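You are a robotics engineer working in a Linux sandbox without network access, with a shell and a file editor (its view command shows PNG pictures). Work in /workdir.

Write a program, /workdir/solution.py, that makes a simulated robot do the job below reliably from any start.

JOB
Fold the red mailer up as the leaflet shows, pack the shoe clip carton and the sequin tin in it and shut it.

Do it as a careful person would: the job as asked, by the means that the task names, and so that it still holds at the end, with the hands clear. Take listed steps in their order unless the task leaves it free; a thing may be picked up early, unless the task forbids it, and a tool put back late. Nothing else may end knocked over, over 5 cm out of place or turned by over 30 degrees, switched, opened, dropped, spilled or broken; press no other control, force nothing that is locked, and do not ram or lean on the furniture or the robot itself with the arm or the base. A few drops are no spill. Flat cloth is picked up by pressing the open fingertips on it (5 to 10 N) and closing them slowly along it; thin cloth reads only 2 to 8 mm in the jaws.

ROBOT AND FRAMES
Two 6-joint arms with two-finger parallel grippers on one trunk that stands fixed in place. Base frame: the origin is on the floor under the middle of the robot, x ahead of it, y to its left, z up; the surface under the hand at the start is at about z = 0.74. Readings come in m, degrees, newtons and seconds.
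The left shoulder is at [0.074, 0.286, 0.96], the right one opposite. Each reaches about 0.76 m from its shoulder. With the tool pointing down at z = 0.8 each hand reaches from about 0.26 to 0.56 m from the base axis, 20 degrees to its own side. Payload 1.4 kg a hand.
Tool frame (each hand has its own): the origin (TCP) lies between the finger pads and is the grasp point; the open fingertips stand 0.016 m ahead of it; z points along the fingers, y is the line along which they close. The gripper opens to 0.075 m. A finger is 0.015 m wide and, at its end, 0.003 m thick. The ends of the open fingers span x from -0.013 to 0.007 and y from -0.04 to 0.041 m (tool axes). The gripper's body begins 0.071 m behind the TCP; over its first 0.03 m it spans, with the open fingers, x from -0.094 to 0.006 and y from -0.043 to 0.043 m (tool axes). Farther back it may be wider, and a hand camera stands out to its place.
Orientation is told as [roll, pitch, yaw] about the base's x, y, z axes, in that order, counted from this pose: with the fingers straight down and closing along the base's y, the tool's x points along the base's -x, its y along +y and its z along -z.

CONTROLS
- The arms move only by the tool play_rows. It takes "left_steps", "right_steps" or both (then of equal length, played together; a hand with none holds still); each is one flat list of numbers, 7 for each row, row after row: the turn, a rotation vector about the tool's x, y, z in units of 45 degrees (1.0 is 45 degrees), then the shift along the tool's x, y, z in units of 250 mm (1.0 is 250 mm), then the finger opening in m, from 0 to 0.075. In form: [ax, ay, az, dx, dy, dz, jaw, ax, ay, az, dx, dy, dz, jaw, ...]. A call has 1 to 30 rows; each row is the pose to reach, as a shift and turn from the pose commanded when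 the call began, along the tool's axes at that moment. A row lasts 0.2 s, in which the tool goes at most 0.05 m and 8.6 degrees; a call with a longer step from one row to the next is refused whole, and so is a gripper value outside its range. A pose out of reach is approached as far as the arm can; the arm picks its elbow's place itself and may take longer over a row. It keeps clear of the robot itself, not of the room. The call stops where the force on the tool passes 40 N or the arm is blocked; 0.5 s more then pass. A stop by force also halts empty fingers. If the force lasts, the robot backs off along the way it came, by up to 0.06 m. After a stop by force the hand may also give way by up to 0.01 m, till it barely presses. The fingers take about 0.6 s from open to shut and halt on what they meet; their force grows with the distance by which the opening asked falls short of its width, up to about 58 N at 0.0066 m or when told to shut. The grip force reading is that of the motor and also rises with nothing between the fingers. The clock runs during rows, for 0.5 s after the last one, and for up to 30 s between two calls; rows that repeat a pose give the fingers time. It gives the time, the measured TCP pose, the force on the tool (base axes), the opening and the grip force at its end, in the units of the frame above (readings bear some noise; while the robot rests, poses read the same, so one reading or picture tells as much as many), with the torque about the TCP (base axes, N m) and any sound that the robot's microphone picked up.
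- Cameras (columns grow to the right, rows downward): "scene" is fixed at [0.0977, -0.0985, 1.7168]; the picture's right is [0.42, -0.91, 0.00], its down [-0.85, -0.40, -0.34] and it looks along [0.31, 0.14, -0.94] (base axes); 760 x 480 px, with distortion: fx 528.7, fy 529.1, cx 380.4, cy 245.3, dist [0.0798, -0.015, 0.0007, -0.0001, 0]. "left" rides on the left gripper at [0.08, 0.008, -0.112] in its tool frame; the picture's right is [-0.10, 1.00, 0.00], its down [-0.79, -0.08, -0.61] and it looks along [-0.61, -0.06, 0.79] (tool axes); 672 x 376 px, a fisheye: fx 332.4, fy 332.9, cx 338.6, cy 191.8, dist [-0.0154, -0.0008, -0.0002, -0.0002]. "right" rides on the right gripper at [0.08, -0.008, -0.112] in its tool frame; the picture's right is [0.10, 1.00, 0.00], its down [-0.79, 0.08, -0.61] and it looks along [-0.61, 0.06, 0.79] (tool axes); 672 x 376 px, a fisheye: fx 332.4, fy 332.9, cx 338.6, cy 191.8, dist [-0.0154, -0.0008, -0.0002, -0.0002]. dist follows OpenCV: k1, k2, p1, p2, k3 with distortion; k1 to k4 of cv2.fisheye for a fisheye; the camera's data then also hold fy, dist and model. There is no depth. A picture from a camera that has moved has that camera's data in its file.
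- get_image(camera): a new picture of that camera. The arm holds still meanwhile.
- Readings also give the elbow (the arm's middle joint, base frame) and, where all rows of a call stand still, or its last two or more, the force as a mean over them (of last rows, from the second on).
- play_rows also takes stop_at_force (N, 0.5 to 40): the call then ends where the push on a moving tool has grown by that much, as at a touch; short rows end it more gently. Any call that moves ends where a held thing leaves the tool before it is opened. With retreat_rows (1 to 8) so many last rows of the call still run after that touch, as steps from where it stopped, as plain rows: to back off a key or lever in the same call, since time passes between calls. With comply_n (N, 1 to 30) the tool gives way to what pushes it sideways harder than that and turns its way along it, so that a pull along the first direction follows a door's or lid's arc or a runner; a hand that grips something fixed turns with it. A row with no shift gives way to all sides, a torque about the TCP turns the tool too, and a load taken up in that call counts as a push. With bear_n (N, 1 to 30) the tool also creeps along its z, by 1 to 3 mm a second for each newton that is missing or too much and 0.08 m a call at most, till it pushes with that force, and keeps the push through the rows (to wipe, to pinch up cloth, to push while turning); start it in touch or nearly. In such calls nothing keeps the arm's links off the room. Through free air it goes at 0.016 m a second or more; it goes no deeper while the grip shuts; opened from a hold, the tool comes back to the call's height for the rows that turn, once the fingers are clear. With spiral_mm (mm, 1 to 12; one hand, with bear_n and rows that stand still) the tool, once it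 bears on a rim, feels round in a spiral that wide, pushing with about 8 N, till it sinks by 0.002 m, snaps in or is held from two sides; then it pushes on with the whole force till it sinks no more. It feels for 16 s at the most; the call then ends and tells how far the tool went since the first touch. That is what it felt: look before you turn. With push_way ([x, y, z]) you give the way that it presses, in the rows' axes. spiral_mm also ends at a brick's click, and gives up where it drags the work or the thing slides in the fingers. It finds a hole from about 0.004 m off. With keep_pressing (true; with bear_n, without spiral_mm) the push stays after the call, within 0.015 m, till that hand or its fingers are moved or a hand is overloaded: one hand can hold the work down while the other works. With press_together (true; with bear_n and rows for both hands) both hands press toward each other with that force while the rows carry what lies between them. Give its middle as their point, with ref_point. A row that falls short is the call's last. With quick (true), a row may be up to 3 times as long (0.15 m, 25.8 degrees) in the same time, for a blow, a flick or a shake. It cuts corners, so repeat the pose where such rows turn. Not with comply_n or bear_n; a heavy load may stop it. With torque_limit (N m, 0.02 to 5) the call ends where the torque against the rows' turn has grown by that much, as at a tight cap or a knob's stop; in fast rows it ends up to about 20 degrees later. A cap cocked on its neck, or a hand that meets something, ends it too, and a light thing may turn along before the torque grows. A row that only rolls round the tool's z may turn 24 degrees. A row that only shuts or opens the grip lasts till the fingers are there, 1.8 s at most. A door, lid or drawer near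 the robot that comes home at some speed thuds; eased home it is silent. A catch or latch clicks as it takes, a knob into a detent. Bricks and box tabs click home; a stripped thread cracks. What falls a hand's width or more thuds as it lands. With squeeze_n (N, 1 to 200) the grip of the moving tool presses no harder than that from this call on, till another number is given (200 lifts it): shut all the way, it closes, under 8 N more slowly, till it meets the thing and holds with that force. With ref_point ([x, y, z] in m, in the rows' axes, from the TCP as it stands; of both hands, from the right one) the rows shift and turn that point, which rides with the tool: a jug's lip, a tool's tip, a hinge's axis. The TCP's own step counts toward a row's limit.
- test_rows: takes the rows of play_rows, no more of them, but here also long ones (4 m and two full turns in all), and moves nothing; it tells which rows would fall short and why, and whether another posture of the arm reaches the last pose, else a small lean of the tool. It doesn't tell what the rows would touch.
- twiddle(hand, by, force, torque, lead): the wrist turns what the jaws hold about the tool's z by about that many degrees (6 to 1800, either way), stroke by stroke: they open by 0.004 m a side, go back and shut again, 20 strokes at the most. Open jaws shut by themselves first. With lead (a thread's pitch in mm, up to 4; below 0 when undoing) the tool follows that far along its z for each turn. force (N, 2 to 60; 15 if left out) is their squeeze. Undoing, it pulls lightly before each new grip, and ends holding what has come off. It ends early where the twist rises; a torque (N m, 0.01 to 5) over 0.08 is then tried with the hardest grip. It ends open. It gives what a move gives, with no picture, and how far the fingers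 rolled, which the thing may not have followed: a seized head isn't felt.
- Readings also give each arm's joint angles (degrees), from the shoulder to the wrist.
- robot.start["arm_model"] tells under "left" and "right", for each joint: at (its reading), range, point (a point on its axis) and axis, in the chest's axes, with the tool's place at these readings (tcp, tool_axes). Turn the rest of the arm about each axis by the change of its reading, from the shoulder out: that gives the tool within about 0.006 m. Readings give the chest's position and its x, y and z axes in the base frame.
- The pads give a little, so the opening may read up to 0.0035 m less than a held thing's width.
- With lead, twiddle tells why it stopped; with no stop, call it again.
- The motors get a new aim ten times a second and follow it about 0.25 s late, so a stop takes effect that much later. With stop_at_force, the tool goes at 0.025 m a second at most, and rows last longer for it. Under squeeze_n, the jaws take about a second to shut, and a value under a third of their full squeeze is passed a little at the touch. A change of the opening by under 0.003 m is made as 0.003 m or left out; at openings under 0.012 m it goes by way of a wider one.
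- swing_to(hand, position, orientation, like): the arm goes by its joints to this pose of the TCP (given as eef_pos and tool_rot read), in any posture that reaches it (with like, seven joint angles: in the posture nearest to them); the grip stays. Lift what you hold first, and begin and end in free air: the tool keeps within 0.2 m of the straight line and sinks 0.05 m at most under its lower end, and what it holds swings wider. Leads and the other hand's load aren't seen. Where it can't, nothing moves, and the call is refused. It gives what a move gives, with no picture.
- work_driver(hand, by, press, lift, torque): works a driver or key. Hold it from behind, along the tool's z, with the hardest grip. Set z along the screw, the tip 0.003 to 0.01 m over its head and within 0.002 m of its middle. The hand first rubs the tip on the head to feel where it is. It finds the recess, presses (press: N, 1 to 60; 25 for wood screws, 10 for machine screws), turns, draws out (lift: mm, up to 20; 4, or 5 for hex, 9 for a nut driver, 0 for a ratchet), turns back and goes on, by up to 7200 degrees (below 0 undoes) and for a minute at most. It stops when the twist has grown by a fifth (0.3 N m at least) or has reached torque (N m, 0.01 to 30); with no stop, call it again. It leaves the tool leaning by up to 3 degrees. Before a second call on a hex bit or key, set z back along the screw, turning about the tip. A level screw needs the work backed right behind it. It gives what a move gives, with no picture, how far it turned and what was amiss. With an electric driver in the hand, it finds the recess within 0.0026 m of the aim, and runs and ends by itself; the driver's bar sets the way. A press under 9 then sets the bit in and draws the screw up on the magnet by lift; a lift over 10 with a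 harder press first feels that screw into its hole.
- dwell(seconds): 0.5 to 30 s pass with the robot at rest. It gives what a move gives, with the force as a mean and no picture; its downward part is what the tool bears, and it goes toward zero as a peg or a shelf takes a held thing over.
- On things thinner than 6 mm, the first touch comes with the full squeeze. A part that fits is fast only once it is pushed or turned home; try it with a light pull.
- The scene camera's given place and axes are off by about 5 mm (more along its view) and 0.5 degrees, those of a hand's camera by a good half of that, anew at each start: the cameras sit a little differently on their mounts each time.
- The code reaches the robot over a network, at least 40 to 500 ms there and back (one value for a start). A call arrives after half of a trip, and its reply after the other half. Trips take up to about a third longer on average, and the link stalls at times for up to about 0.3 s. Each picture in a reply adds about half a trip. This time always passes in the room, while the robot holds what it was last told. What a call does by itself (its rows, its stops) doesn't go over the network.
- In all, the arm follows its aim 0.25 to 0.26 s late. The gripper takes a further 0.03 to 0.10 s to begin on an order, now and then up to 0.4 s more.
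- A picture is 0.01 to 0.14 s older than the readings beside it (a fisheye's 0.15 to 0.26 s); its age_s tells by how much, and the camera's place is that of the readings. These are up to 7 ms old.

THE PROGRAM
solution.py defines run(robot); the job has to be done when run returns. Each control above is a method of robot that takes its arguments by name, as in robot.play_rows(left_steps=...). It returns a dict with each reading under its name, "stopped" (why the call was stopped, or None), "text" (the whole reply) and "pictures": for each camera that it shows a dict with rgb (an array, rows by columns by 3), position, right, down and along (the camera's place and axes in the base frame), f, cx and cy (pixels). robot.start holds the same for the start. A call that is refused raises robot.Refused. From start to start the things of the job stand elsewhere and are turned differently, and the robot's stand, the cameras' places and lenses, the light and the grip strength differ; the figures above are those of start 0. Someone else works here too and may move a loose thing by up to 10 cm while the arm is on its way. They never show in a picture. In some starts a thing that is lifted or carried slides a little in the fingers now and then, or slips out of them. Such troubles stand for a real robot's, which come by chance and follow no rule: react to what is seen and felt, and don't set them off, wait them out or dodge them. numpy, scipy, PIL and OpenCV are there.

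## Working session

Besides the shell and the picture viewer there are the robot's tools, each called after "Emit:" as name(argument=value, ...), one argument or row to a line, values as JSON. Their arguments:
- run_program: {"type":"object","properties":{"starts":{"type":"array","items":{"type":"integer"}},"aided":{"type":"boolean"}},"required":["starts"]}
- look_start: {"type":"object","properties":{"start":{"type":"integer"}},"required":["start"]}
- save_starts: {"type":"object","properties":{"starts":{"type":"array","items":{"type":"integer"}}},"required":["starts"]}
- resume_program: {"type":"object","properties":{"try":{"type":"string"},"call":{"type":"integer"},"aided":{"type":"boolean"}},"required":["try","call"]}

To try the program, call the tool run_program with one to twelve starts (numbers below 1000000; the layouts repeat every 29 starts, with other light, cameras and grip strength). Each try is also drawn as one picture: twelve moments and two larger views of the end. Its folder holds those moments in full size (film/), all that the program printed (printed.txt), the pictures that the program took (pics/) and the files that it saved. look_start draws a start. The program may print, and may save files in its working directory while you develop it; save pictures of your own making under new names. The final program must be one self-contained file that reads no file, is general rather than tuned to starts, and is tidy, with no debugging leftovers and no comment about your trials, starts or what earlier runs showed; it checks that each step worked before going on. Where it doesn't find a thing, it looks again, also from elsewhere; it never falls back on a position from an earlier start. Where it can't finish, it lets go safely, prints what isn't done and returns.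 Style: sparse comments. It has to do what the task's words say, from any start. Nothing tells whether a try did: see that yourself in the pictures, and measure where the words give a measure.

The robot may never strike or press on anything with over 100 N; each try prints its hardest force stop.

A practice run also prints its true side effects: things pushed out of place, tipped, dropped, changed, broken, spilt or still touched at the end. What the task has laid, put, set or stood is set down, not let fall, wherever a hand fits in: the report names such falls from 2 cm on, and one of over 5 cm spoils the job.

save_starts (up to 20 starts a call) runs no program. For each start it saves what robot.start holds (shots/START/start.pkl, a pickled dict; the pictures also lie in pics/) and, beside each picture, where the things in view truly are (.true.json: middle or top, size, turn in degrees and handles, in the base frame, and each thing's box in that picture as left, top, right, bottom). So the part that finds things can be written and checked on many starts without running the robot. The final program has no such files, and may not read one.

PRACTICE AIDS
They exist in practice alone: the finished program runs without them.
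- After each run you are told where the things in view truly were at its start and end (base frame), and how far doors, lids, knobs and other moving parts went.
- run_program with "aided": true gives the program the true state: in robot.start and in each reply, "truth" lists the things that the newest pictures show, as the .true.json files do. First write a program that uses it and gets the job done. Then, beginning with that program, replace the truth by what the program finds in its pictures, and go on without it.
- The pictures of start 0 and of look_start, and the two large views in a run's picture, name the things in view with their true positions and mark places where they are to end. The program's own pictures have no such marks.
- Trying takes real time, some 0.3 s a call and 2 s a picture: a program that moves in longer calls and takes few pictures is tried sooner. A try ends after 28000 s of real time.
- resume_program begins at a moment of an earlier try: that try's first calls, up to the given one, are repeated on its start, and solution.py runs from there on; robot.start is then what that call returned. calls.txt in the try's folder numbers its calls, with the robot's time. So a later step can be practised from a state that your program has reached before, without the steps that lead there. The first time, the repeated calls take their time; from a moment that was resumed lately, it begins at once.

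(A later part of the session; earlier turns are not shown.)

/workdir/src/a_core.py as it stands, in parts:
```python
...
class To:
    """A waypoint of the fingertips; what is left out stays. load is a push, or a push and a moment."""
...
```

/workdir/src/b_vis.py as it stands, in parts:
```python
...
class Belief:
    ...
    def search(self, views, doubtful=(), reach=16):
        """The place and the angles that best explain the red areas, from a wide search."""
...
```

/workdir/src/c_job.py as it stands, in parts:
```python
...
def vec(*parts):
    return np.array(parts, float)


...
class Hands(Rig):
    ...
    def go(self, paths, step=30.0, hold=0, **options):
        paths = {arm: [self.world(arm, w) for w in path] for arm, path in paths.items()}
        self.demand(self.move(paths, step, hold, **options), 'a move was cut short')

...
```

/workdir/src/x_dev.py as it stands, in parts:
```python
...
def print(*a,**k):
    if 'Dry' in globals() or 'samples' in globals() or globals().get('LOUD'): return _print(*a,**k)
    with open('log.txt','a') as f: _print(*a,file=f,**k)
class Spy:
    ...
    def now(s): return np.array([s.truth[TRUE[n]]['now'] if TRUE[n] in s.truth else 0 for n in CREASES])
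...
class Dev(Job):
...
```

```bash
cd /workdir && for s in 3 19; do echo "=== $s"; cut -c1-150 runs/080_start$s/log.txt | sed -n '/raising the/,$p' | grep -v "|  *$" | grep -v "inspect see0\.[89].*\]  |" | sed 's/stops so far: [0-9]//g' | awk '/pinch_side/{n++} n<9' ; done | head -250
```

```text
=== 3
== #112 t164 raising the front and back walls
#119 prise l[-79 40 6]e[-4 0 1] w55.5 | fr9 
#120 prise l[-80 40 10]e[-3 0 2] w55.5 | fr16 
#121 prise l[-75 40 19]e[-1 1 3] w54.9 | fr38 
#123 prise l[-67 40 52]e[2 0 -2] | fr17 
#137 lift_front r[-79 45 27]e[-2 1 -1] | fr22 
#138 lift_front r[-72 45 38]e[3 1 4] | fr42 
#139 lift_front r[-60 45 51]e[-4 1 -3] | fr49 
#140 lift_front r[-44 47 57]e[-5 -1 0] | fr66 
#141 lift_front r[-30 54 56]e[-2 -7 4] | fr89 
#142 lift_front r[-15 54 53]e[4 -7 5] | fr116 
#143 lift_front r[-60 45 51]e[-3 0 -2] | fr58 
#160 prise l[170 101 9]e[-1 1 0] w45.9 | lw10 
#161 prise l[170 101 12]e[-1 -1 1] w45.9 | lw17 
#162 prise l[170 97 20]e[-1 -2 1] w45.0 | lw38 
#164 prise l[162 90 50]e[3 0 0] | lw17 
#176 lift_back l[152 61 63]e[6 4 1] | ba12 lid6 lw22 
#177 lift_back l[119 46 88]e[7 4 -1] | ba31 lid7 
#178 lift_back l[87 51 102]e[1 0 1] | ba54 lw19 
#179 lift_back l[52 57 108]e[-2 -2 -1] | ba78 lid2 tu-2 
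#181 lift_back l[105 138 116]e[4 1 3] | ba38 
#193 drag l[31 111 3]e[-15 4 1] r[5 124 3]e[2 0 1] |  box[406 8 14 0] 
#194 drag l[62 102 3]e[-3 2 2] r[10 128 3]e[6 4 1] |  box[429 5 8 0] 
#195 drag l[62 102 3]e[0 1 2] r[10 128 3]e[7 4 1] |  box[431 5 7 0] 
#196 drag l[62 102 3]e[3 0 2] r[10 128 3]e[7 5 1] |  box[433 5 7 0] 
#198 park l[-30 267 135]e[1 2 -1] | ba35 lid0 
#207 bend r[-66 111 25]e[6 -2 4] w2.1 | fr56 rfe11 box[434 7 8 1] 
#210 bend r[-48 111 29]e[1 0 1] w2.1 | fr99 rfe-2 
#211 bend r[-33 108 25]e[5 -1 5] w2.4 | fr142 lfe-8 rfe-22 box[440 8 7 2] 
#212 wait | fr144 lfe-20 box[440 9 6 0] 
#213 bend r[-51 111 29]e[5 2 -1] w2.1 | fr88 lfe-6 rfe-0 box[437 7 8 1] 
#214 release r[-51 147 56]e[3 0 -3] | fr83 rfe-6 
#226 wait |  box[440 9 7 0] 
#228 carry r[-57 38 47]e[5 -1 2] w2.7 | fr80 box[428 7 11 1] 
#229 carry r[-57 38 46]e[3 -1 1] w2.7 |  box[426 7 11 0] 
#241 bend l[75 111 16]e[-13 -12 8] w2.1 | ba33 lbe22 box[418 -3 10 4] 
#243 bend l[69 109 25]e[-7 -10 0] w2.1 |  box[417 -2 9 2] 
#244 bend l[48 111 29]e[-9 -9 -1] w2.1 | ba100 lid-2 lbe-1 lw4 box[414 -1 8 0] 
#245 bend l[35 109 25]e[-13 -7 -2] w2.1 | ba140 lbe-18 lw-10 
#247 bend l[54 111 29]e[-8 -6 0] w2.1 | ba80 lbe3 lo2 lw1 box[416 -2 10 2] 
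#248 release l[56 147 56]e[3 0 -1] | ba78 lbe-2 box[421 -4 13 0] 
== #253 t427 turning the ears in
#260 wait |  box[423 -3 13 0] 
#262 carry r[-58 38 47]e[0 0 0] w2.7 | ba75 box[435 6 1 1] 
#268 ear l[45 119 21]e[-8 -5 -1] | fr82 ba78 lbe38 
#269 ear l[32 114 25]e[-4 -4 -2] | fr84 ba88 lbe56 box[435 6 0 3] 
#270 ear l[23 90 30]e[-2 -8 5] | fr81 ba74 lbe103 box[435 5 0 0] 
#271 ear l[27 71 30]e[-2 -8 4] | ba69 lbe127 
#272 ear l[37 58 26]e[4 -5 8] | ba63 lbe149 
#274 ear l[14 135 40]e[2 2 1] | lbe84 
#279 ear l[-42 119 19]e[4 -4 2] | lfe30 box[440 4 -1 0] 
#280 ear l[-26 109 22]e[7 -3 5] | lfe64 
#281 ear l[-19 90 26]e[6 -3 4] | lfe93 
#282 ear l[-22 72 26]e[1 -2 2] | lfe125 
#283 ear l[-32 59 24]e[-4 -1 0] | lfe158 
#285 ear l[-19 134 38]e[-4 2 -4] | lfe89 
#300 carry l[-59 38 47]e[-3 1 0] w2.7 |  box[432 7 0 1] 
#306 ear r[48 119 21]e[-7 -4 1] | fr83 ba75 rbe32 
#307 ear r[36 113 28]e[-1 1 -1] | fr86 ba86 rbe43 box[432 7 0 4] 
#308 ear r[29 90 35]e[5 3 4] | fr81 ba82 rbe81 box[432 8 1 0] 
#309 ear r[32 71 34]e[-1 3 -2] | ba70 rbe114 
#310 ear r[41 58 28]e[1 5 -4] | ba65 rbe139 
#312 ear r[20 135 45]e[3 0 0] | rbe78 
#317 ear r[-42 119 19]e[4 -4 2] | rfe29 box[437 10 2 0] 
#318 ear r[-26 109 22]e[5 -1 4] | rfe58 
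#319 ear r[-19 90 26]e[6 -1 4] | rfe88 
#320 ear r[-22 72 26]e[1 1 -1] | rfe119 
#321 ear r[-32 59 24]e[-4 1 -1] | rfe155 
#323 ear r[-19 134 38]e[4 1 1] | rfe87 
== #330 t582 folding the side walls
#337 prise l[-28 180 3]e[-4 1 -1] | lo-0 
#338 prise l[-28 177 3]e[-1 3 0] w63.9 | lt2 box[437 12 2 0] 
#339 prise l[-28 178 9]e[-2 4 0] | li10 
#340 prise l[-28 178 12]e[-2 2 0] | lt5 li14 
#341 prise l[-28 174 23]e[-1 0 -1] | lfe101 lt0 li7 
#343 prise l[-33 165 55]e[5 0 4] | lfe89 box[437 4 3 0] 
#355 prise l[-28 177 3]e[-2 5 0] w59.1 | li10 box[436 7 3 0] 
#356 prise l[-28 179 8]e[-3 2 0] | li17 
#357 prise l[-28 178 12]e[-2 1 0] | lt2 li24 
#358 prise l[-28 174 23]e[-3 0 -1] | lfe101 lt6 li42 
#360 prise l[-33 165 55]e[1 -1 2] | fr79 lfe89 lt0 li20 box[436 0 6 0] 
#374 carry r[-60 38 47]e[-1 2 -1] w2.7 |  box[433 5 1 1] 
#390 raise_side l[-18 169 68]e[-2 1 -1] | lo13 lt5 li28 
#391 raise_side l[-18 140 98]e[0 -2 0] | lo36 lt9 li35 
#392 raise_side l[-18 100 117]e[-1 -1 1] | lo60 
#393 raise_side l[-18 65 119]e[0 0 -1] | lbe86 lo82 lt7 li31 
#394 raise_side l[-18 195 91]e[4 2 0] | lbe84 lo38 lt1 li22 
#403 steady r[40 91 42]e[0 0 1] w2.4 | rbe89 box[436 -1 -1 0] 
#407 roll_side l[-13 149 68]e[-1 -3 1] | lo55 
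#408 roll_side l[-12 129 74]e[-2 -2 0] | ba67 lo66 rbe91 box[434 -2 0 0] 
#409 roll_side l[-12 101 77]e[-2 0 -1] | lo81 lt4 li24 box[433 -3 2 0] 
#410 roll_side l[-12 78 74]e[-1 2 -2] | lfe104 lbe96 lo93 lt9 li33 rbe93 
#411 roll_side l[-13 73 68]e[-1 0 -1] | lfe115 lbe100 lo94 lt24 li44 
#412 roll_side l[-15 69 59]e[0 0 1] | lfe112 lt46 li48 
#413 roll_side l[-17 70 49]e[-4 -5 -4] | lfe90 lbe88 lo86 lt66 li58 
#414 roll_side r[25 85 34]e[1 4 0] w2.4 | ba89 lfe88 li62 
#415 roll_side l[-17 74 36]e[-6 -5 -5] | lbe89 lo88 lt72 li78 
#416 roll_side l[-18 82 25]e[-6 -8 -4] | li99 
#417 pinch_side l[-12 81 22]e[-1 -5 1] | lt65 li91 rbe87 box[439 1 -3 0] 
#418 pinch_side l[-12 81 22]e[-2 2 0] w8.7 | lo90 lt68 li112 
#420 pinch_side l[-12 83 14]e[-5 1 3] w8.7 | fr81 
#421 pinch_side l[-37 83 71]e[1 -1 0] | lbe87 lo64 lt41 li69 box[437 0 -1 0] 
#422 park l[-41 267 135]e[0 -1 0] | lbe84 
#425 release r[-5 81 69]e[4 -1 3] | ba78 rbe78 
#427 park r[-39 260 135]e[4 -1 0] | lo40 lt38 li65 
#433 steady r[31 87 39]e[1 0 0] w2.1 | rbe88 box[439 -2 -2 0] 
#438 stand_side l[-23 81 67]e[-2 -10 7] | lbe86 lo77 rbe90 
#439 stand_side l[-22 63 71]e[-2 -5 2] | lfe91 lbe91 lo90 box[437 -3 -1 0] 
#440 stand_side l[-19 69 64]e[-3 -7 3] | ba80 rbe92 box[435 -5 0 2] 
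#441 roll_side l[-17 70 49]e[-6 -4 2] | lfe89 lbe103 lo86 lt32 li86 box[435 -6 1 0] 
#442 roll_side r[25 85 34]e[1 2 -1] w2.1 | ba90 lbe89 lo84 lt41 li88 
#443 roll_side l[-17 74 36]e[-8 -1 -9] | lo88 lt56 li100 
#444 roll_side l[-18 82 25]e[-10 -3 -9] | lt65 li111 
#445 pinch_side l[-12 81 22]e[-4 -3 -1] | lt59 li99 rbe87 box[442 -1 -4 0] 
#446 pinch_side l[-12 81 22]e[-4 4 -1] w8.7 | lo90 lt66 li114 
#449 pinch_side l[-37 83 71]e[1 -1 1] | lfe87 lbe87 lo63 lt40 li70 box[439 -3 -3 0] 
#453 release r[-5 82 69]e[1 -2 4] | ba78 li68 rbe78 
#455 park r[-35 259 135]e[5 1 1] | lbe84 lo51 
#461 steady r[31 88 39]e[0 0 1] w2.4 | rbe89 box[442 -6 -4 0] 
#464 stand_side l[-35 124 89]e[-1 -1 0] | lt39 
#466 stand_side l[-22 63 71]e[-6 -6 2] | lfe90 lbe90 lo90 rbe90 box[440 -7 -3 1] 
#467 stand_side l[-19 69 64]e[-1 -8 3] w53.4 | ba80 
#468 roll_side l[-17 70 49]e[-6 -5 0] | lbe102 lo87 lt31 li89 rbe92 box[438 -9 -1 0] 
#469 roll_side r[25 85 34]e[0 3 -1] w2.4 | ba90 lfe88 lbe89 lo84 lt39 li91 
#470 roll_side l[-17 74 36]e[-8 0 -9] | lo88 lt55 li101 
#471 roll_side l[-18 82 25]e[-10 -3 -10] | lo90 lt63 li113 
#472 pinch_side l[-12 81 22]e[-5 -1 -2] | lt59 li102 rbe87 box[446 -4 -6 0] 
=== 19
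== #106 t162 raising the front and back walls
#116 prise l[-81 40 6]e[-2 -1 3] | fr8 
#117 prise l[-80 40 10]e[-1 -1 3] | fr15 
#118 prise l[-75 40 19]e[-1 -1 3] MISS4 | fr34 
#120 prise l[-67 40 52]e[-2 1 3] MISS26 | fr14 
#134 lift_front r[-79 45 27]e[0 4 -1] | fr23 
#135 lift_front r[-72 45 38]e[2 3 1] | fr39 
#136 lift_front r[-60 45 51]e[-4 2 -6] | fr47 
#137 lift_front r[-44 47 57]e[-4 0 -1] | fr66 
#138 lift_front r[-30 54 56]e[-1 -6 3] | fr89 
#139 lift_front r[-15 54 53]e[3 -4 4] | fr114 
#140 lift_front r[-60 45 51]e[-1 -1 0] | fr57 
#157 prise l[170 102 9]e[-2 2 3] w45.4 | lw10 
#158 prise l[170 101 12]e[-1 1 3] w45.4 | lw17 
#159 prise l[170 97 20]e[-19 17 -16] w45.1 | lw38 
#161 prise l[162 90 50]e[-6 4 -2] | lw16 
#174 lift_back l[169 79 38]e[-1 0 0] | lw19 
#175 lift_back l[152 61 63]e[3 5 0] | ba13 lid6 lw23 
#176 lift_back l[119 46 88]e[6 5 -1] | ba33 box[409 0 12 0] 
#177 lift_back l[87 51 102]e[1 0 0] | ba55 lw18 
#178 lift_back l[52 57 108]e[-1 -1 -2] | ba78 lid2 tu-2 
#179 wait |  box[407 0 13 0] 
#180 lift_back l[105 138 116]e[2 0 -2] | ba38 
#192 drag l[26 113 3]e[-13 2 1] r[5 122 3]e[0 1 1] |  box[414 -2 12 0] 
#193 drag l[53 107 3]e[0 1 2] r[10 126 3]e[3 3 1] | ba36 box[431 -3 8 0] 
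#194 drag l[53 107 3]e[5 -1 1] r[10 126 3]e[4 3 0] |  box[434 -4 7 0] 
#206 bend r[-67 111 25]e[2 0 1] w2.2 | rfe12 
#208 bend r[-62 110 28]e[-2 2 -3] w2.2 |  box[430 -3 9 0] 
#209 bend r[-48 111 29]e[-3 2 -2] w2.2 | fr100 rfe-5 
#210 bend r[-33 108 25]e[-2 2 2] w2.2 | fr142 lfe-8 rfe-22 box[438 -6 5 2] 
#211 wait | fr144 lfe-19 
#212 bend r[-51 111 29]e[-1 3 -3] w2.2 | fr89 lfe-6 rfe3 ro3 
#213 release r[-51 147 56]e[3 2 1] | fr83 rfe-3 ro1 box[439 -7 4 0] 
#224 wait |  box[442 -7 5 0] 
#226 carry r[-57 38 47]e[3 0 1] w2.8 | fr81 box[431 0 11 1] 
#227 carry r[-57 38 46]e[0 0 -1] w2.8 | fr82 box[427 -2 11 0] 
#239 bend l[75 111 16]e[-4 -2 6] w2.2 | lid-0 lbe23 box[428 -1 11 3] 
#242 bend l[48 111 29]e[2 1 -3] w2.2 | ba101 lbe1 lw5 box[424 0 8 0] 
#243 bend l[35 109 25]e[1 4 -3] w2.2 | ba140 lbe-16 lw-8 box[421 1 9 0] 
#245 bend l[54 111 29]e[-2 3 -3] w2.2 | ba82 lbe4 lo3 lw2 box[425 -1 11 3] 
#246 release l[56 147 56]e[2 1 -1] | ba78 lbe-0 lo0 box[427 -1 12 0] 
== #251 t438 turning the ears in
#257 carry r[-57 38 47]e[-2 0 0] w2.8 | fr81 ba76 box[436 -1 1 1] 
#263 ear l[44 119 21]e[-7 -4 0] | ba82 lbe36 
#264 ear l[31 113 24]e[-3 -1 0] | fr85 ba90 lbe49 box[437 -2 1 3] 
#265 ear l[23 90 29]e[3 2 1] | fr82 ba82 lbe87 box[438 -2 0 0] 
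#266 ear l[26 71 30]e[1 -1 0] | ba70 lbe119 
#267 ear l[36 58 26]e[3 -2 3] | ba65 lbe143 
#269 ear l[14 135 40]e[3 0 0] | lbe80 
#274 ear l[-42 119 19]e[2 -5 1] | lfe20 box[445 -7 -1 0] 
#275 ear l[-26 109 22]e[2 -3 2] | lfe50 
#276 ear l[-19 90 25]e[10 -2 6] | lfe88 
#277 ear l[-22 72 26]e[3 0 2] | lfe119 
#278 ear l[-32 59 24]e[-2 -1 -1] | lfe160 
#280 ear l[-19 134 38]e[-1 1 -1] | lfe90 
#294 carry l[-58 38 47]e[2 0 0] w2.8 |  box[441 -2 0 0] 
#300 ear r[48 119 21]e[-5 -4 2] | ba80 rbe30 
#301 ear r[36 113 28]e[-1 -2 -1] | ba89 rbe48 box[442 -3 0 2] 
#302 ear r[28 90 34]e[-1 -4 1] | ba77 rbe99 box[442 -3 1 0] 
#303 ear r[32 71 33]e[-1 -6 4] | ba68 rbe127 
#304 ear r[41 58 28]e[4 -3 5] | ba62 rbe149 
#306 ear r[19 135 45]e[2 1 0] | rbe84 
#311 ear r[-42 119 19]e[2 -2 1] | rfe30 box[445 -2 2 0] 
#312 ear r[-26 109 22]e[5 0 4] | rfe62 
#313 ear r[-19 90 25]e[-1 -1 -1] | rfe91 
#314 ear r[-22 72 26]e[0 -1 1] | rfe123 
#315 ear r[-32 59 24]e[-3 1 0] | rfe153 
#317 ear r[-19 134 38]e[0 2 -2] | rfe86 
== #324 t596 folding the side walls
#333 prise l[-28 177 3]e[-1 7 3] w59.9 | li2 box[445 0 1 0] 
#334 prise l[-28 179 8]e[-1 4 2] w59.6 | lt2 li9 
#335 prise l[-28 178 12]e[-2 3 2] w59.4 | lt5 li14 
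#336 prise l[-28 174 23]e[-3 2 1] | lfe103 li36 
#338 prise l[-33 165 55]e[4 1 4] | fr79 lfe90 lt1 li15 box[446 -6 3 0] 
#349 raise_side l[-18 171 66]e[3 0 1] | lo14 lt6 li24 
#350 raise_side l[-18 143 98]e[0 -2 3] | lo38 lt8 li28 
#351 raise_side l[-18 103 117]e[-1 0 -1] | lo60 
#352 raise_side l[-18 67 120]e[-3 -1 0] | lbe85 lo81 
#353 raise_side l[-18 197 90]e[1 0 -1] | lbe80 lo38 lt1 li18 
#362 steady r[42 88 43]e[-1 -1 1] w2.2 | rbe89 box[446 -9 4 0] 
#366 roll_side l[-13 152 68]e[-1 -2 3] | lo57 rbe91 
#367 roll_side l[-12 126 76]e[-1 -1 -1] | lo70 
#368 roll_side l[-12 97 77]e[0 0 -1] | lbe87 lo85 lt4 li20 box[444 -10 5 0] 
#369 roll_side l[-12 78 74]e[-2 2 -1] | lfe106 lbe96 lo93 lt10 li29 rbe93 box[442 -12 7 0] 
#370 roll_side l[-13 73 68]e[-1 -1 0] | lfe112 lbe98 lt28 li38 
#371 roll_side l[-15 69 59]e[0 0 -2] | lfe105 lt57 li41 
#372 roll_side l[-17 70 49]e[-3 -4 -4] | lfe88 lbe88 lo86 lt70 li53 
#373 roll_side r[25 85 34]e[-2 1 0] w2.2 | lbe89 lt68 li58 
#374 roll_side l[-17 74 36]e[-4 -4 -4] | ba89 lo88 lt72 li74 
#375 roll_side l[-21 75 23]e[-1 0 -2] | lt68 li102 stopped in row 4 (left hand): the held thing left the tool; the commanded pose is now the measured 
#375 DEMAND roll_side: a move was cut short  0.0001], [0.0, 1.0, 0.0], [-0.0001, 0.0, 1.0]]
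stopped in row 4 (left hand): the held thing left the tool; the commanded pose is now the measured one
Backing off: a move was cut short.
#376 withdraw l[-40 76 70]e[0 0 -1] | ba91 lt65 li59 rbe95 box[439 -9 9 3] 
#378 withdraw r[-6 83 77]e[2 -3 0] | lbe83 lo68 lt45 rbe84 box[443 -6 6 0] 
#380 park l[-34 271 135]e[1 0 -2] | ba78 lt39 
#381 park r[-67 258 135]e[3 1 0] | lbe80 lo51 li56 
#391 carry r[-59 38 47]e[-2 -1 0] w2.8 | ba76 box[436 -1 1 1] 
#392 carry r[-59 38 46]e[-1 0 0] w2.8 |  box[438 -2 0 0] 
#401 steady r[33 88 39]e[0 -1 1] w2.2 | rbe88 box[438 -4 0 0] 
#405 stand_side l[-24 102 60]e[-3 1 0] | li58 
#406 stand_side l[-23 81 67]e[-2 -5 3] | lbe84 lo72 li56 rbe90 
#407 stand_side l[-22 63 71]e[-2 -4 4] | lbe91 lo90 box[436 -5 2 1] 
#408 stand_side l[-19 69 64]e[0 -5 3] | lfe90 rbe92 box[434 -7 3 1] 
#409 roll_side l[-17 70 49]e[-4 -6 1] | fr82 lfe116 li77 
#411 roll_side l[-17 74 36]e[-2 -8 12] | lfe105 lt15 li110 
#412 roll_side l[-18 82 25]e[-7 -3 -8] | ba89 lfe89 lt66 
#413 pinch_side l[-12 81 22]e[-2 -7 2] | lo88 lt60 li97 rbe90 box[436 -5 2 0] 
#414 pinch_side l[-12 81 22]e[-2 1 1] w8.7 | lo90 lt67 li113 
#417 pinch_side l[-37 83 71]e[4 -1 2] | lfe87 lbe87 lo60 lt40 li69 
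#421 release r[-4 82 69]e[2 -2 3] | ba78 li66 rbe84 
#423 park r[-48 261 135]e[3 1 0] | lbe80 lo51 lt38 
#429 steady r[31 88 39]e[1 -1 1] w2.2 | rbe89 box[437 -7 1 0] 
#434 stand_side l[-23 81 67]e[-1 -4 2] | lbe84 lo70 
#435 stand_side l[-22 63 71]e[-3 -5 4] | lfe91 lbe91 lo91 rbe91 box[435 -8 3 0] 
#437 roll_side l[-17 70 49]e[-3 -2 1] | lbe100 lo86 lt29 li91 box[434 -10 4 0] 
#438 roll_side r[25 85 34]e[0 0 0] w2.2 | lfe88 lbe89 lo84 lt38 
#439 roll_side l[-17 74 36]e[-5 0 -8] | ba90 lo88 lt53 li100 
#440 roll_side l[-18 82 25]e[-7 -3 -8] | lo90 lt62 li112 
#441 pinch_side l[-12 81 22]e[-5 -3 -2] | lt58 li101 rbe88 box[438 -6 0 0] 
#442 pinch_side l[-12 81 22]e[-3 3 -3] w8.7 | lfe90 lt64 li116 
```

```bash
cd /workdir && cut -c1-200 runs/064_start9/printed.txt | grep -n -i -B16 -A3 "click" | head -90; echo; cut -c1-200 runs/065_start9/printed.txt | grep -n -i -B22 -A3 "click" | head -70; sed -n 1,57p src/b_vis.py
```

```text
1-#287 travel l[-6 85 85]e[-2 -1 0] | fr86 ba83 lfe89 lbe89 lo90 lt75 li104 rfe73 rbe78 box[427 11 -1 0] 
2-#288 run l[-5 85 70]e[-1 -1 -1] |  
3-#289 settle l[-5 85 70]e[0 0 0] |  
4-#290 run l[-5 85 62]e[-2 0 0] |  
5-#291 run l[-5 85 62]e[-2 1 -2] | lt78 li102 
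6-#292 run l[-5 85 62]e[-4 2 -4] | lt80 li99 
7:#293 run l[-5 85 62]e[-6 3 -6] | fr88 ba88 box[427 12 -1 3] heard: click
8-clock: 672.0
9-left_eef_pos: [0.4088, 0.0931, 0.8203]
10-left_tool_rot: [17.7, -16.3, -94.2]
--
14-left_width: 0.0
15-left_grasp_force: 34.8
16-left_joint angles: [33.9, 23.9, 0.0, 116.0, 16.7, 85.3, -56.7]
17-left_elbow: [0.165, 0.229, 1.2012]
18-right_eef_pos: [0.3868, -0.2659, 0.8752]
19-right_tool_rot: [31.4, 2.2, 10.5]
20-right_ft_force: [-1.4, -0.1, 1.3]
21-right_mean force: [-0.55, -0.36, 1.75]
22-right_ft_torque: [-0.02, 0.06, 0.06]
23-right_width: 0.0744
24-right_grasp_force: 0.1
25-right_joint angles: [-6.2, 35.3, 0.0, 88.9, 67.8, 60.6, -19.2]
26-right_elbow: [0.2311, -0.3179, 1.176]
27-left joints allow a turn about the tool's z of: [60.0, -180.0]
28-chest position: [-0.0001, -0.0001, 0.9601]
29-chest axes: [[1.0, 0.0, 0.0002], [0.0, 1.0, 0.0001], [-0.0002, -0.0001, 1.0]]
30:heard: click
31-#294 run l[-96 145 0]e[0 1 -1] | lt95 li85 box[481 6 57 42] stopped in row 5 (left hand): the force on the tool passed its limit at 40 N (the readings are from after the stop); the commanded
32-DEMAND a move was cut short 
33-chest position: [0.0001, -0.0, 0.9601]

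9-#310 prise r[-28 168 21]e[-2 4 0] w57.7 | rfe103 ri36 
10-#311 wait | rfe94 rt0 ri40 
11-#312 let_go r[-36 154 51]e[2 -1 1] | rfe78 ri17 box[425 19 -3 0] 
12-#314 look [194 204] off[ 2.4 -8.5 -0.3] |  
13-#321 sweep r[-18 171 66]e[2 0 1] | ro13 rt6 ri26 
14-#322 sweep r[-18 143 98]e[1 -1 1] | ro32 rt11 ri34 
15-#323 sweep r[-18 103 118]e[-4 -2 0] | rfe86 rbe85 ro59 ri33 
16-#324 sweep r[-18 67 121]e[-1 0 2] | rfe88 rbe88 ro79 rt8 ri30 
17-#325 raise_side r[-18 197 90]e[2 1 -1] | rfe82 rbe82 ro36 rt1 ri19 
18-#327 look [123 134] off[ 2.9 -7.8 -0.2] |  
19-#334 sweep r[-13 153 68]e[0 -1 2] | rfe86 rbe85 ro57 
20-#335 sweep r[-12 124 77]e[-4 -1 -1] | rfe88 rbe88 ro73 rt3 ri22 
21-#336 sweep r[-12 93 78]e[2 2 -1] | rfe89 rbe89 ro89 
22-#337 sweep r[-12 78 74]e[1 3 -3] | rt16 ri40 
23-#338 sweep r[-13 73 68]e[-1 -1 -2] | rt35 ri44 
24-#339 sweep r[-15 69 60]e[0 0 -1] | rt49 ri48 
25-#340 sweep r[-18 72 42]e[-2 1 -5] | ro87 rt87 ri50 
26-#341 sweep r[-18 82 25]e[-4 -4 -1] w22.0 | ro89 rt96 ri65 
27-#342 pinch_side r[-12 80 12]e[-5 -6 2] | rt98 ri59 
28-#343 shut r[-12 80 12]e[-3 2 1] w9.0 | rt73 ri107 box[428 20 -3 0] 
29-#345 pinch_side r[-37 80 69]e[3 -1 1] | rt78 ri102 
30-#349 settle r[-4 82 70]e[-1 0 0] | rt79 ri100 
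31:#351 click_side r[-4 82 62]e[-1 -2 0] |  heard: click
32-#356 look [151 165] off[ 3.  -9.8  0. ] |  
33-#357 look [206 224] off[ 1.4 -7.2  0.2] |  


CARD = 2.7
STEPS = np.array([(1, 0, 0), (0, 1, 0), (0, 0, 0.5), (0.7, 0.7, 0), (0.7, -0.7, 0)])


class Panel:
    """One flat part of the blank: u runs toward the lid, v to the left."""

    def __init__(self, name, parent, pivot, outward, outline, cuts):
        self.name, self.parent = name, parent
        self.pivot = np.array([*pivot, 0.0])
        self.axis = np.cross([*outward, 0.0], Z)
        self.outline = np.array([[*p, 0.0] for p in outline])
        ends = np.roll(self.outline, -1, 0)
        along = ends - self.outline
        self.normals = np.cross(along, Z) / np.linalg.norm(along, axis=1)[:, None]
        self.normals *= np.sign(((self.outline - self.outline.mean(0)) * self.normals).sum(1))[:, None]
        points, normals, cut = [], [], []
        for a, d, n, kind in zip(self.outline, along, self.normals, cuts):
            count = int(np.linalg.norm(d) / 4) if kind != '-' else 0
            points += [a + d * (i + 0.5) / count for i in range(count)]
            normals += [n] * count
            cut += [kind == 'c'] * count
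        self.rim, self.rim_normals = np.reshape(points, (-1, 3)), np.reshape(normals, (-1, 3))
        self.cut = np.array(cut, bool)
        self.contour = np.concatenate([np.linspace(a, b, int(np.linalg.norm(b - a) / 40) + 1, endpoint=False)
                                       for a, b in zip(self.outline, ends)])


def make_panels():
    def both(half):
        return half + [(u, -v) for u, v in half[::-1]]

    panels = [
        Panel('base', None, (0, 0), (1, 0), both([(-51.5, 88.2), (51.5, 88.2)]), 'ffff'),
        Panel('front', 'base', (-51.5, 0), (-1, 0), both([(-110, 11), (-110, 85), (-51.5, 85)]), 'cfffc-'),
        Panel('back', 'base', (51.5, 0), (1, 0), both([(51.5, 85), (110.2, 85)]), 'ffff'),
        Panel('lid', 'back', (110.2, 0), (1, 0), both([(110.2, 77.2), (210, 77.2)]), 'fff-'),
        Panel('tuck', 'lid', (210, 0), (1, 0), both([(210, 72.4), (245, 72.1), (257, 65.3), (263, 52)]), 'ccccccc-')]
    for s, side in (1, 'left '), (-1, 'right '):
        def add(name, parent, v, outline, cuts):
            parent = parent if parent in ('base', 'front', 'back', 'lid') else side + parent
            panels.append(Panel(side + name, parent, (0, s * v), (0, s), [(u, s * w) for u, w in outline], cuts))

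        ear = [(54.5, 85), (55.8, 132.2), (92, 132.2), (106.7, 108), (108.2, 85)]
        add('front ear', 'front', 85, [(-u, v) for u, v in ear], 'cccc-')
        add('back ear', 'back', 85, ear, 'cccc-')
        add('outer', 'base', 88.2, [(-52.4, 88.2), (-52.4, 147.3), (52.4, 147.3), (52.4, 88.2)], 'cfc-')
        add('top', 'outer', 147.3, [(-48, 147.3), (-48, 154.1), (48, 154.1), (48, 147.3)], 'cfc-')
        add('inner', 'top', 154.1, [(-47.8, 154.1), (-45.8, 211.4), (-11, 211.4), (11, 211.4), (45.8, 211.4),
                                    (47.8, 154.1)], 'cc-cc-')
        add('wing', 'lid', 77.2, [(113, 77.2), (114, 82), (124, 101), (138, 116.8), (160, 126.5), (186, 126.5),
                                  (203, 77.2)], '-ccccc-')
    return {panel.name: panel for panel in panels}
```

```bash
cd /workdir && for s in 0 16 19 21; do echo == $s; grep -E "pinch_side|click_side|roll_side" runs/078_start$s/log.txt | cut -c1-150 | grep -v "|  *$" | head -24; done; grep -n "def pinch_side" -A12 old/v5/d_fold.py; ls old old/*
```

```text
== 0
#337 roll_side l[-14 198 37]e[0 -1 -1] | lo28 
#338 roll_side l[-13 154 68]e[1 -1 2] | lbe81 lo56 
#339 roll_side l[-12 125 76]e[-2 -2 -1] | lfe87 lbe85 lo72 lt3 li19 
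#340 roll_side l[-12 94 78]e[-2 0 -2] | lfe89 lbe89 lo90 
#341 roll_side l[-12 78 74]e[-1 4 -3] | lt17 li35 
#342 roll_side l[-13 73 68]e[-1 2 -3] | lt40 
#343 roll_side l[-15 69 60]e[-1 -1 -2] | lt59 
#344 roll_side l[-18 72 42]e[-2 -2 -4] | lt75 li56 
#345 roll_side l[-18 82 25]e[-5 -1 -4] | lt73 li96 
#346 pinch_side l[-12 80 12]e[-5 -5 1] | lt68 li89 
#347 pinch_side l[-12 80 12]e[-3 4 0] w8.6 | li112 
#349 pinch_side l[-37 80 69]e[3 1 0] | lfe86 lbe83 lo64 lt43 li65 
#350 click_side l[-5 82 82]e[-2 0 -2] | lfe83 lbe76 lo43 lt40 li60 rfe80 rbe86 box[443 -2 -3 0] 
#356 click_side l[-4 82 62]e[-6 3 -13] | lfe79 lo37 
#358 click_side l[-4 82 62]e[-10 1 -24] | lfe77 lo33 
#360 click_side l[-4 82 62]e[-20 -3 -40] |  box[442 0 -2 0] 
#376 roll_side l[-13 113 58]e[-1 -2 0] | lfe85 lbe80 lo53 lt43 li65 
#377 roll_side l[-17 83 58]e[2 8 3] w20.6 | lfe88 lbe113 lo74 lt16 li98 
#378 roll_side l[-18 72 42]e[4 4 16] | lbe123 lo84 lt39 li72 
#379 roll_side l[-18 82 25]e[5 -10 31] w27.6 | lfe90 lo90 lt-2 li113 
#380 pinch_side l[-12 80 12]e[2 -11 38] w34.1 | lfe98 lbe117 lt1 
#381 pinch_side l[-12 80 12]e[2 -10 38] w31.9 | lfe101 lbe113 lt-1 li117 
#386 pinch_side l[-12 80 12]e[1 2 -2] w8.6 | lt57 
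#388 pinch_side l[-37 80 69]e[6 0 3] | lfe87 lbe84 lo66 lt27 li78 
== 16
#366 roll_side l[-14 198 38]e[-2 -1 0] | lo30 
#367 roll_side l[-13 153 68]e[1 0 1] | lo56 
#368 roll_side l[-12 127 76]e[-1 10 -4] | lo60 box[436 -6 2 0] 
#369 roll_side l[-12 96 78]e[6 18 -5] | rfe91 rbe91 box[442 -28 1 0] 
#370 roll_side l[-12 78 74]e[8 24 -8] | lo68 lt-2 li4 rfe100 rbe96 box[443 -39 2 0] 
#371 roll_side l[-13 73 68]e[7 35 -9] | lo54 lt9 li24 
#372 roll_side l[-15 69 60]e[-4 45 -12] | lo49 lt12 li31 rfe105 rbe98 box[440 -43 4 0] 
#373 roll_side l[-18 72 42]e[-11 47 -9] | lo30 lt18 li66 rfe107 box[438 -44 5 0] 
#374 roll_side l[-18 82 25]e[-12 34 -8] | lo18 lt16 li80 rbe99 
#375 pinch_side l[-12 80 12]e[-17 46 -8] | lo5 lt17 li94 
#376 pinch_side l[-12 80 12]e[-14 32 -8] | lo10 lt13 li90 
#378 pinch_side l[-37 80 69]e[-2 30 -7] | lo37 lt8 li65 rfe109 box[436 -43 7 0] 
#380 click_side l[-5 82 82]e[-3 3 -2] | lo44 li67 box[433 -37 7 0] 
#381 click_side l[-4 82 70]e[-2 3 -1] | lo49 
#382 click_side l[-4 82 70]e[-1 2 -1] | li69 
#385 click_side l[-4 82 62]e[1 2 3] | lo46 lt11 li79 
#386 click_side l[-4 82 62]e[-4 5 -11] | lo34 lt14 li103 
#387 click_side l[-4 82 62]e[-17 15 -26] | lo15 li116 
#388 click_side l[-4 82 62]e[-40 27 -39] | lbe77 lo3 lt12 li111 
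#389 click_side l[-4 82 62]e[-52 33 -49] | lo1 li114 
#390 click_side l[-4 82 62]e[-65 38 -59] | li118 
#391 click_side l[-4 82 92]e[-4 -7 -1] | lo5 li66 box[432 -35 8 0] 
#419 roll_side l[-12 147 51]e[0 -1 0] | lo32 li73 
#420 roll_side l[-12 135 55]e[0 -1 -1] | lo40 lt8 li79 
== 19
#395 roll_side l[-14 198 38]e[-2 -1 -2] | lo32 
#396 roll_side l[-13 153 68]e[0 -2 1] | lbe83 lo57 
#397 roll_side l[-12 125 76]e[-2 -2 0] | lfe86 lbe86 lo73 lt3 li20 
#398 roll_side l[-12 94 78]e[-2 1 -2] | lfe89 lbe89 lo90 
#399 roll_side l[-12 78 74]e[0 2 -1] | lt16 li37 
#400 roll_side l[-13 73 68]e[1 0 -1] | lt37 li41 
#401 roll_side l[-15 69 60]e[0 -1 -1] | lt54 
#402 roll_side l[-18 72 42]e[-2 -1 -4] | lt87 li45 
#403 roll_side l[-18 82 25]e[-2 -2 0] | lfe92 lt82 li84 
#404 pinch_side l[-12 80 12]e[-5 -5 0] | lfe89 li76 
#405 pinch_side l[-12 80 12]e[-4 4 -1] w8.7 | lt69 li111 
#407 pinch_side l[-37 80 69]e[3 1 1] | lfe85 lbe84 lo63 lt48 li62 
#408 click_side l[-5 82 82]e[-2 -1 -2] | lbe82 lo50 lt47 
#411 click_side l[-4 82 62]e[1 0 1] | lt51 li67 
#413 click_side l[-4 82 62]e[1 -2 2] | lfe88 
#414 click_side l[-4 82 62]e[1 -3 3] | lbe84 
#415 click_side l[-4 82 62]e[1 -3 3] | lfe91 lo52 
#416 click_side l[-4 82 62]e[-1 -2 0] | lfe93 lbe87 
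#417 click_side l[-4 82 92]e[0 -1 1] | lfe84 lbe82 lt47 li60 
#431 roll_side l[-13 122 79]e[-1 0 0] | lo48 
#432 roll_side l[-17 82 60]e[3 6 1] w33.6 | lfe87 lbe111 lo72 lt35 li81 
#433 roll_side l[-18 73 42]e[5 2 16] | lfe89 lbe118 lo84 lt33 li83 rbe87 
#434 roll_side l[-18 82 25]e[6 -9 31] w28.8 | lbe121 lo90 lt-2 li117 
#435 pinch_side l[-12 80 12]e[-4 -5 0] | lbe89 lo88 lt52 li106 
== 21
#373 roll_side l[-14 198 38]e[-2 0 2] | lo32 
#374 roll_side l[-13 153 68]e[-1 -2 1] | lo57 
#375 roll_side l[-12 126 76]e[2 13 -4] | lo60 box[445 -8 -1 0] 
#376 roll_side l[-12 96 78]e[10 24 -5] | rfe87 rbe88 box[452 -27 -2 0] 
#377 roll_side l[-12 78 74]e[16 28 -3] | lo68 lt-4 li7 rfe89 box[456 -40 -3 0] 
#378 roll_side l[-13 73 68]e[18 39 -5] | lo54 lt7 li27 rbe90 
#379 roll_side l[-15 69 60]e[4 47 -10] | lo48 lt11 li34 rfe97 rbe92 box[453 -45 -1 0] 
#380 roll_side l[-18 72 42]e[-2 50 -4] | lo34 lt18 li62 
#381 roll_side l[-18 82 25]e[-4 38 -4] | lo22 lt16 li77 box[452 -43 0 0] 
#382 pinch_side l[-12 80 12]e[-9 51 -4] | lo8 lt18 li90 
#383 pinch_side l[-12 80 12]e[-8 39 -5] | lo12 lt14 li88 box[453 -41 -1 0] 
#385 pinch_side l[-37 80 69]e[-4 34 -1] | lo36 lt9 li67 box[451 -39 0 0] 
#387 click_side l[-5 82 82]e[-17 22 -7] | lo30 lt13 li89 rfe88 rbe89 box[452 -16 -3 0] 
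#388 click_side l[-4 82 70]e[-5 3 0] | li101 
#390 click_side l[-4 82 62]e[1 0 2] | lo26 li109 
#391 click_side l[-4 82 62]e[-4 3 -11] | lo17 li122 
#393 click_side l[-4 82 62]e[-5 7 -16] | lfe80 lo8 li125 
#394 click_side l[-4 82 62]e[-5 7 -17] | lo6 
#395 click_side l[-4 82 62]e[-59 39 -52] | lfe102 lbe86 lo3 lt7 li105 rfe91 rbe92 box[442 -12 3 0] 
#396 click_side l[-4 82 92]e[1 0 -1] | lfe85 lo20 li75 rfe86 rbe88 box[448 -8 -1 0] 
#411 roll_side l[-12 132 46]e[0 -2 2] | ba80 lo41 li103 
#412 roll_side l[-13 120 50]e[1 7 1] | lfe95 lbe93 lo45 lt10 li111 
#413 roll_side l[-17 85 57]e[6 24 4] w19.2 | lfe116 lbe117 lo56 li108 box[452 -9 -3 0] 
#414 roll_side l[-18 72 42]e[5 32 24] | lfe131 lbe133 lo69 lt12 li102 
281:    def pinch_side(self, arm):
282-        self.go({arm: [To(jaw=30), To(), To(vec(-12, 80, 12), load=0 * Z)]}, 6, hold=1)
283-        self.demand(self.shut(arm, 28) < 12 or self.shut(arm, 50) < 12, 'the inner wall does not go home')
284-        self.go({arm: [To(jaw=40), To(), To(), behind(self.aim(arm), 62)]}, 15)
285-        self.expect(arm, {'left outer': 90, 'left top': 80, 'left inner': 99, 'left front ear': 90, 'left back ear': 90}, 1)
286-
287-    def click_side(self, arm):
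288-        """Press on the top of the double wall until its tab clicks into the slot."""
289-        self.travel(arm, To(vec(-4, 82, 82), hand(-90, 12, 10), 0))
290-        self.go({arm: [To(vec(-4, 82, 70))]}, 6)
291-        self.settle(arm)
292-        self.go({arm: [To(vec(-4, 82, 62))]}, 4)
293-        for push in 6, 11, 15, 19, 23:
old/a_core.py
old/b_vis.py
old/x_dev.py

old:
a_core.py
b_vis.py
v1
v3
v4
v5
x_dev.py

old/v1:
a_core.py
b_vis.py
chk.py
x_dev.py
y_steps.py

old/v3:
a_core.py
b_vis.py
c_job.py
d_fold.py
e_pack.py
x_dev.py

old/v4:
a_core.py
b_vis.py
c_job.py
d_fold.py
e_pack.py
f_run.py
x_dev.py

old/v5:
a_core.py
b_vis.py
c_job.py
d_fold.py
e_pack.py
f_run.py
x_dev.py
```

```bash
cd /workdir && grep -n -E "^ *40[4-9]\b" runs/080_start21/calls.txt | cut -c1-420; ls runs/080_start21 | grep -v state_ ; sed -n '/^class To/,$p' src/a_core.py
```

```text
404:404 714.0 s play_rows
405:405 715.6 s play_rows
406:406 717.4 s play_rows
407:407 718.4 s dwell
408:408 721.0 s play_rows
409:409 724.0 s play_rows
calls.txt
film
film.png
log.txt
pics
printed.txt
shots.pkl
solution.py
class To:
    """A waypoint of the fingertips; what is left out stays. load is a push, or a push and a moment."""

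    def __init__(self, p=None, R=None, jaw=None, load=None, step=None):
        self.p, self.R, self.jaw, self.step = p, R, jaw, step
        self.load = None if load is None else np.r_[load, np.zeros(6)][:6]


class Rig:
    def __init__(self, robot):
        self.robot = robot
        self.left, self.right = self.arms = [Arm(robot.start, n) for n in ('left', 'right')]
        self.heard = ''

    def note(self, reply):
        for arm in self.arms:
            arm.read(reply)
        self.heard += ' '.join(line for line in reply['text'].split('\n')
                               if not line.startswith(('clock', 'left_', 'right_', 'chest', 'left joints', 'right joints')))
        return reply

    def wait(self, seconds=0.5):
        self.note(self.robot.dwell(seconds=seconds))

    def anchor(self, arm):
        """Make the commanded pose known again, in free air."""
        q = arm.q
        p, R = arm.forward(q)[:2]
        try:
            self.note(self.robot.swing_to(
                hand=arm.name, position=((p - R @ TIP) / 1e3).tolist(),
                orientation=Rotation.from_matrix(R @ DOWN).as_euler('xyz', degrees=True).tolist()))
        except self.robot.Refused:
            return
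        arm.sent, arm.adrift = q, False
        arm.lead, arm.load, arm.aim = np.zeros(6), np.zeros(6), arm.pose()

    def sample(self, paths, step):
        last = {arm: (*arm.aim, arm.jaw, arm.load) for arm in paths}
        rows = {arm: [] for arm in paths}
        for i in range(max(map(len, paths.values()))):
            goal, count = {}, 1
            for arm, path in paths.items():
                w = path[i] if i < len(path) else To()
                goal[arm] = [old if new is None else new
                             for old, new in zip(last[arm], (w.p, w.R, w.jaw, w.load))]
                pace = w.step or step
                far = np.linalg.norm(goal[arm][0] - last[arm][0]) / pace
                turn = np.linalg.norm(log(last[arm][1].T @ goal[arm][1])) / min(7, pace / 2)
                count = max(count, int(np.ceil(max(far, turn) - 0.05)))
            for arm in paths:
                (p, R, _, load), (p1, R1, jaw, load1) = last[arm], goal[arm]
                w = log(R.T @ R1)
                rows[arm] += [(p + (p1 - p) * f, R @ exp(w * f), jaw, load + (load1 - load) * f)
                              for f in np.arange(1, count + 1) / count]
            last = goal
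        return rows

    def move(self, paths, step=30.0, hold=0, **options):
        """Play the waypoints, leading each joint by its friction's dead band."""
        rows = self.sample(paths, step)
        at = {arm: arm.solve(*arm.aim, arm.q)[0] if arm.load.any() else arm.q for arm in paths}
        begin = dict(at)
        jaw = {arm: arm.jaw for arm in paths}
        push = {arm: arm.torques(arm.q, arm.load) / STIFFNESS for arm in paths}
        wanted, plan = {}, {arm: [] for arm in paths}
        for arm in paths:
            q, wanted[arm], arm.miss = arm.q, [], 0
            for p, R, _, arm.load in rows[arm]:
                q, miss = arm.solve(p, R, q)
                arm.miss = max(arm.miss, miss)
                wanted[arm].append(q)
        for k in range(len(rows[arm])):
            reverse = False
            for arm in paths:
                change = wanted[arm][k] - at[arm]
                lead = np.where(np.abs(change) > 0.002, np.sign(change), arm.lead)
                reverse |= bool(np.any((lead != arm.lead)[:3] & (np.abs(change)[:3] > 0.005)))
                arm.lead = lead
            if reverse and step < 15:
                for arm in paths:
                    plan[arm].append((at[arm] + arm.band(at[arm]) + push[arm], jaw[arm]))
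            for arm in paths:
                q = wanted[arm][k]
                ahead = LAG * (wanted[arm][min(k + 1, len(rows[arm]) - 1)] - q)
                at[arm] = np.where(np.abs(q - at[arm]) > 0.002, q, at[arm])
                jaw[arm], push[arm] = rows[arm][k][2], arm.torques(q, rows[arm][k][3]) / STIFFNESS
                plan[arm].append((at[arm] + arm.band(at[arm]) + arm.lead * PLAY + push[arm] + ahead, jaw[arm]))
        for arm in paths:
            plan[arm] += plan[arm][-1:] * hold
            p, R, arm.jaw, arm.load = rows[arm][-1]
            arm.aim, arm.travel = (p, R), wanted[arm][-1] - begin[arm]
        return self.play(plan, options)

    def play(self, plan, options):
        poses = {arm: [(arm.sent, arm.jaw)] for arm in plan}
        for k in range(len(next(iter(plan.values())))):
            parts = 1
            for arm in plan:
                (p, R), (p1, R1) = (arm.forward(q)[:2] for q in (poses[arm][-1][0], plan[arm][k][0]))
                parts = max(parts, np.linalg.norm(p1 - p - (R1 - R) @ TIP) / 46, np.linalg.norm(log(R.T @ R1)) / 8)
            parts = int(np.ceil(parts))
            for arm in plan:
                q, (q1, jaw) = poses[arm][-1][0], plan[arm][k]
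                q1 = np.clip(q1, arm.limits[:, 0] + 0.005, arm.limits[:, 1] - 0.005)
                poses[arm] += [(q + (q1 - q) * (i + 1) / parts, jaw) for i in range(parts)]
        for first in range(1, len(poses[arm]), 30):
            steps = {}
            for arm in plan:
                p0, R0 = arm.forward(arm.sent)[:2]
                steps[arm.name + '_steps'] = flat = []
                for arm.sent, jaw in poses[arm][first:first + 30]:
                    p, R = arm.forward(arm.sent)[:2]
                    flat += np.r_[log(R0.T @ R) / 45, R0.T @ (p - p0 - (R - R0) @ TIP) / 250, jaw / 1e3].tolist()
            reply = self.note(self.robot.play_rows(**steps, **options))
            short = [arm for arm in self.arms if reply['stopped'] or arm.name + ' hand out of reach' in reply['text']]
            for arm in short:
                arm.sent, arm.aim, arm.adrift = arm.q.copy(), arm.pose(), True
                arm.lead, arm.load = np.zeros(6), np.zeros(6)
            if short:
                return False
        return True

    def learn(self, arm):
        """After a move through free air: adapt the dead bands to what was left over."""
        sure = (arm.travel * arm.lead > 0.002) & (arm.lead == [[1], [-1]])
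        seen = np.clip((arm.sent - arm.q) * arm.lead / arm.burden(arm.q), 0.002, 0.045)
        arm.slack = arm.slack + 0.7 * (seen - arm.slack) * sure
        arm.usual = arm.usual + 0.08 * (seen - arm.usual) * sure

    def settle(self, *arms, within=1.2):
        for _ in range(3):
            arms = [arm for arm in arms if np.linalg.norm(arm.pose()[0] - arm.aim[0]) > within]
            for arm in arms:
                self.learn(arm)
            if arms:
                self.move({arm: [To()] for arm in arms}, 4)
```

```bash
cd /workdir && cat > w/e53.py <<'E'
LOUD=1
def run(robot):
    g=Dev(robot); g.quiet=False; L,R=g.arms
    def say():
        a=g.robot.now(); print('    %s gf %s w%.1f'%(a[6:9].round(1),re.search(r'left_grasp_force: (\S+)',g.robot.text)[1],L.width))
    say()
    g.go({L:[To(vec(-12,81,28),jaw=18,load=0*Z)]},6,hold=1); say()
    g.go({L:[To(jaw=0)]},hold=4,squeeze_n=5); say()
    for f in 5,10,15,20,25:
        g.go({L:[To(load=-f*Z)]},hold=2); say()
    g.go({L:[To(load=-3*Z)]},hold=2); say()
    g.go({L:[To(jaw=14,load=0*Z)]},hold=2); say()
    g.go({L:[To(jaw=40)]},hold=2); say()
E
./mk w/e53.py 080_start21 404
```

```text
(no output)
```

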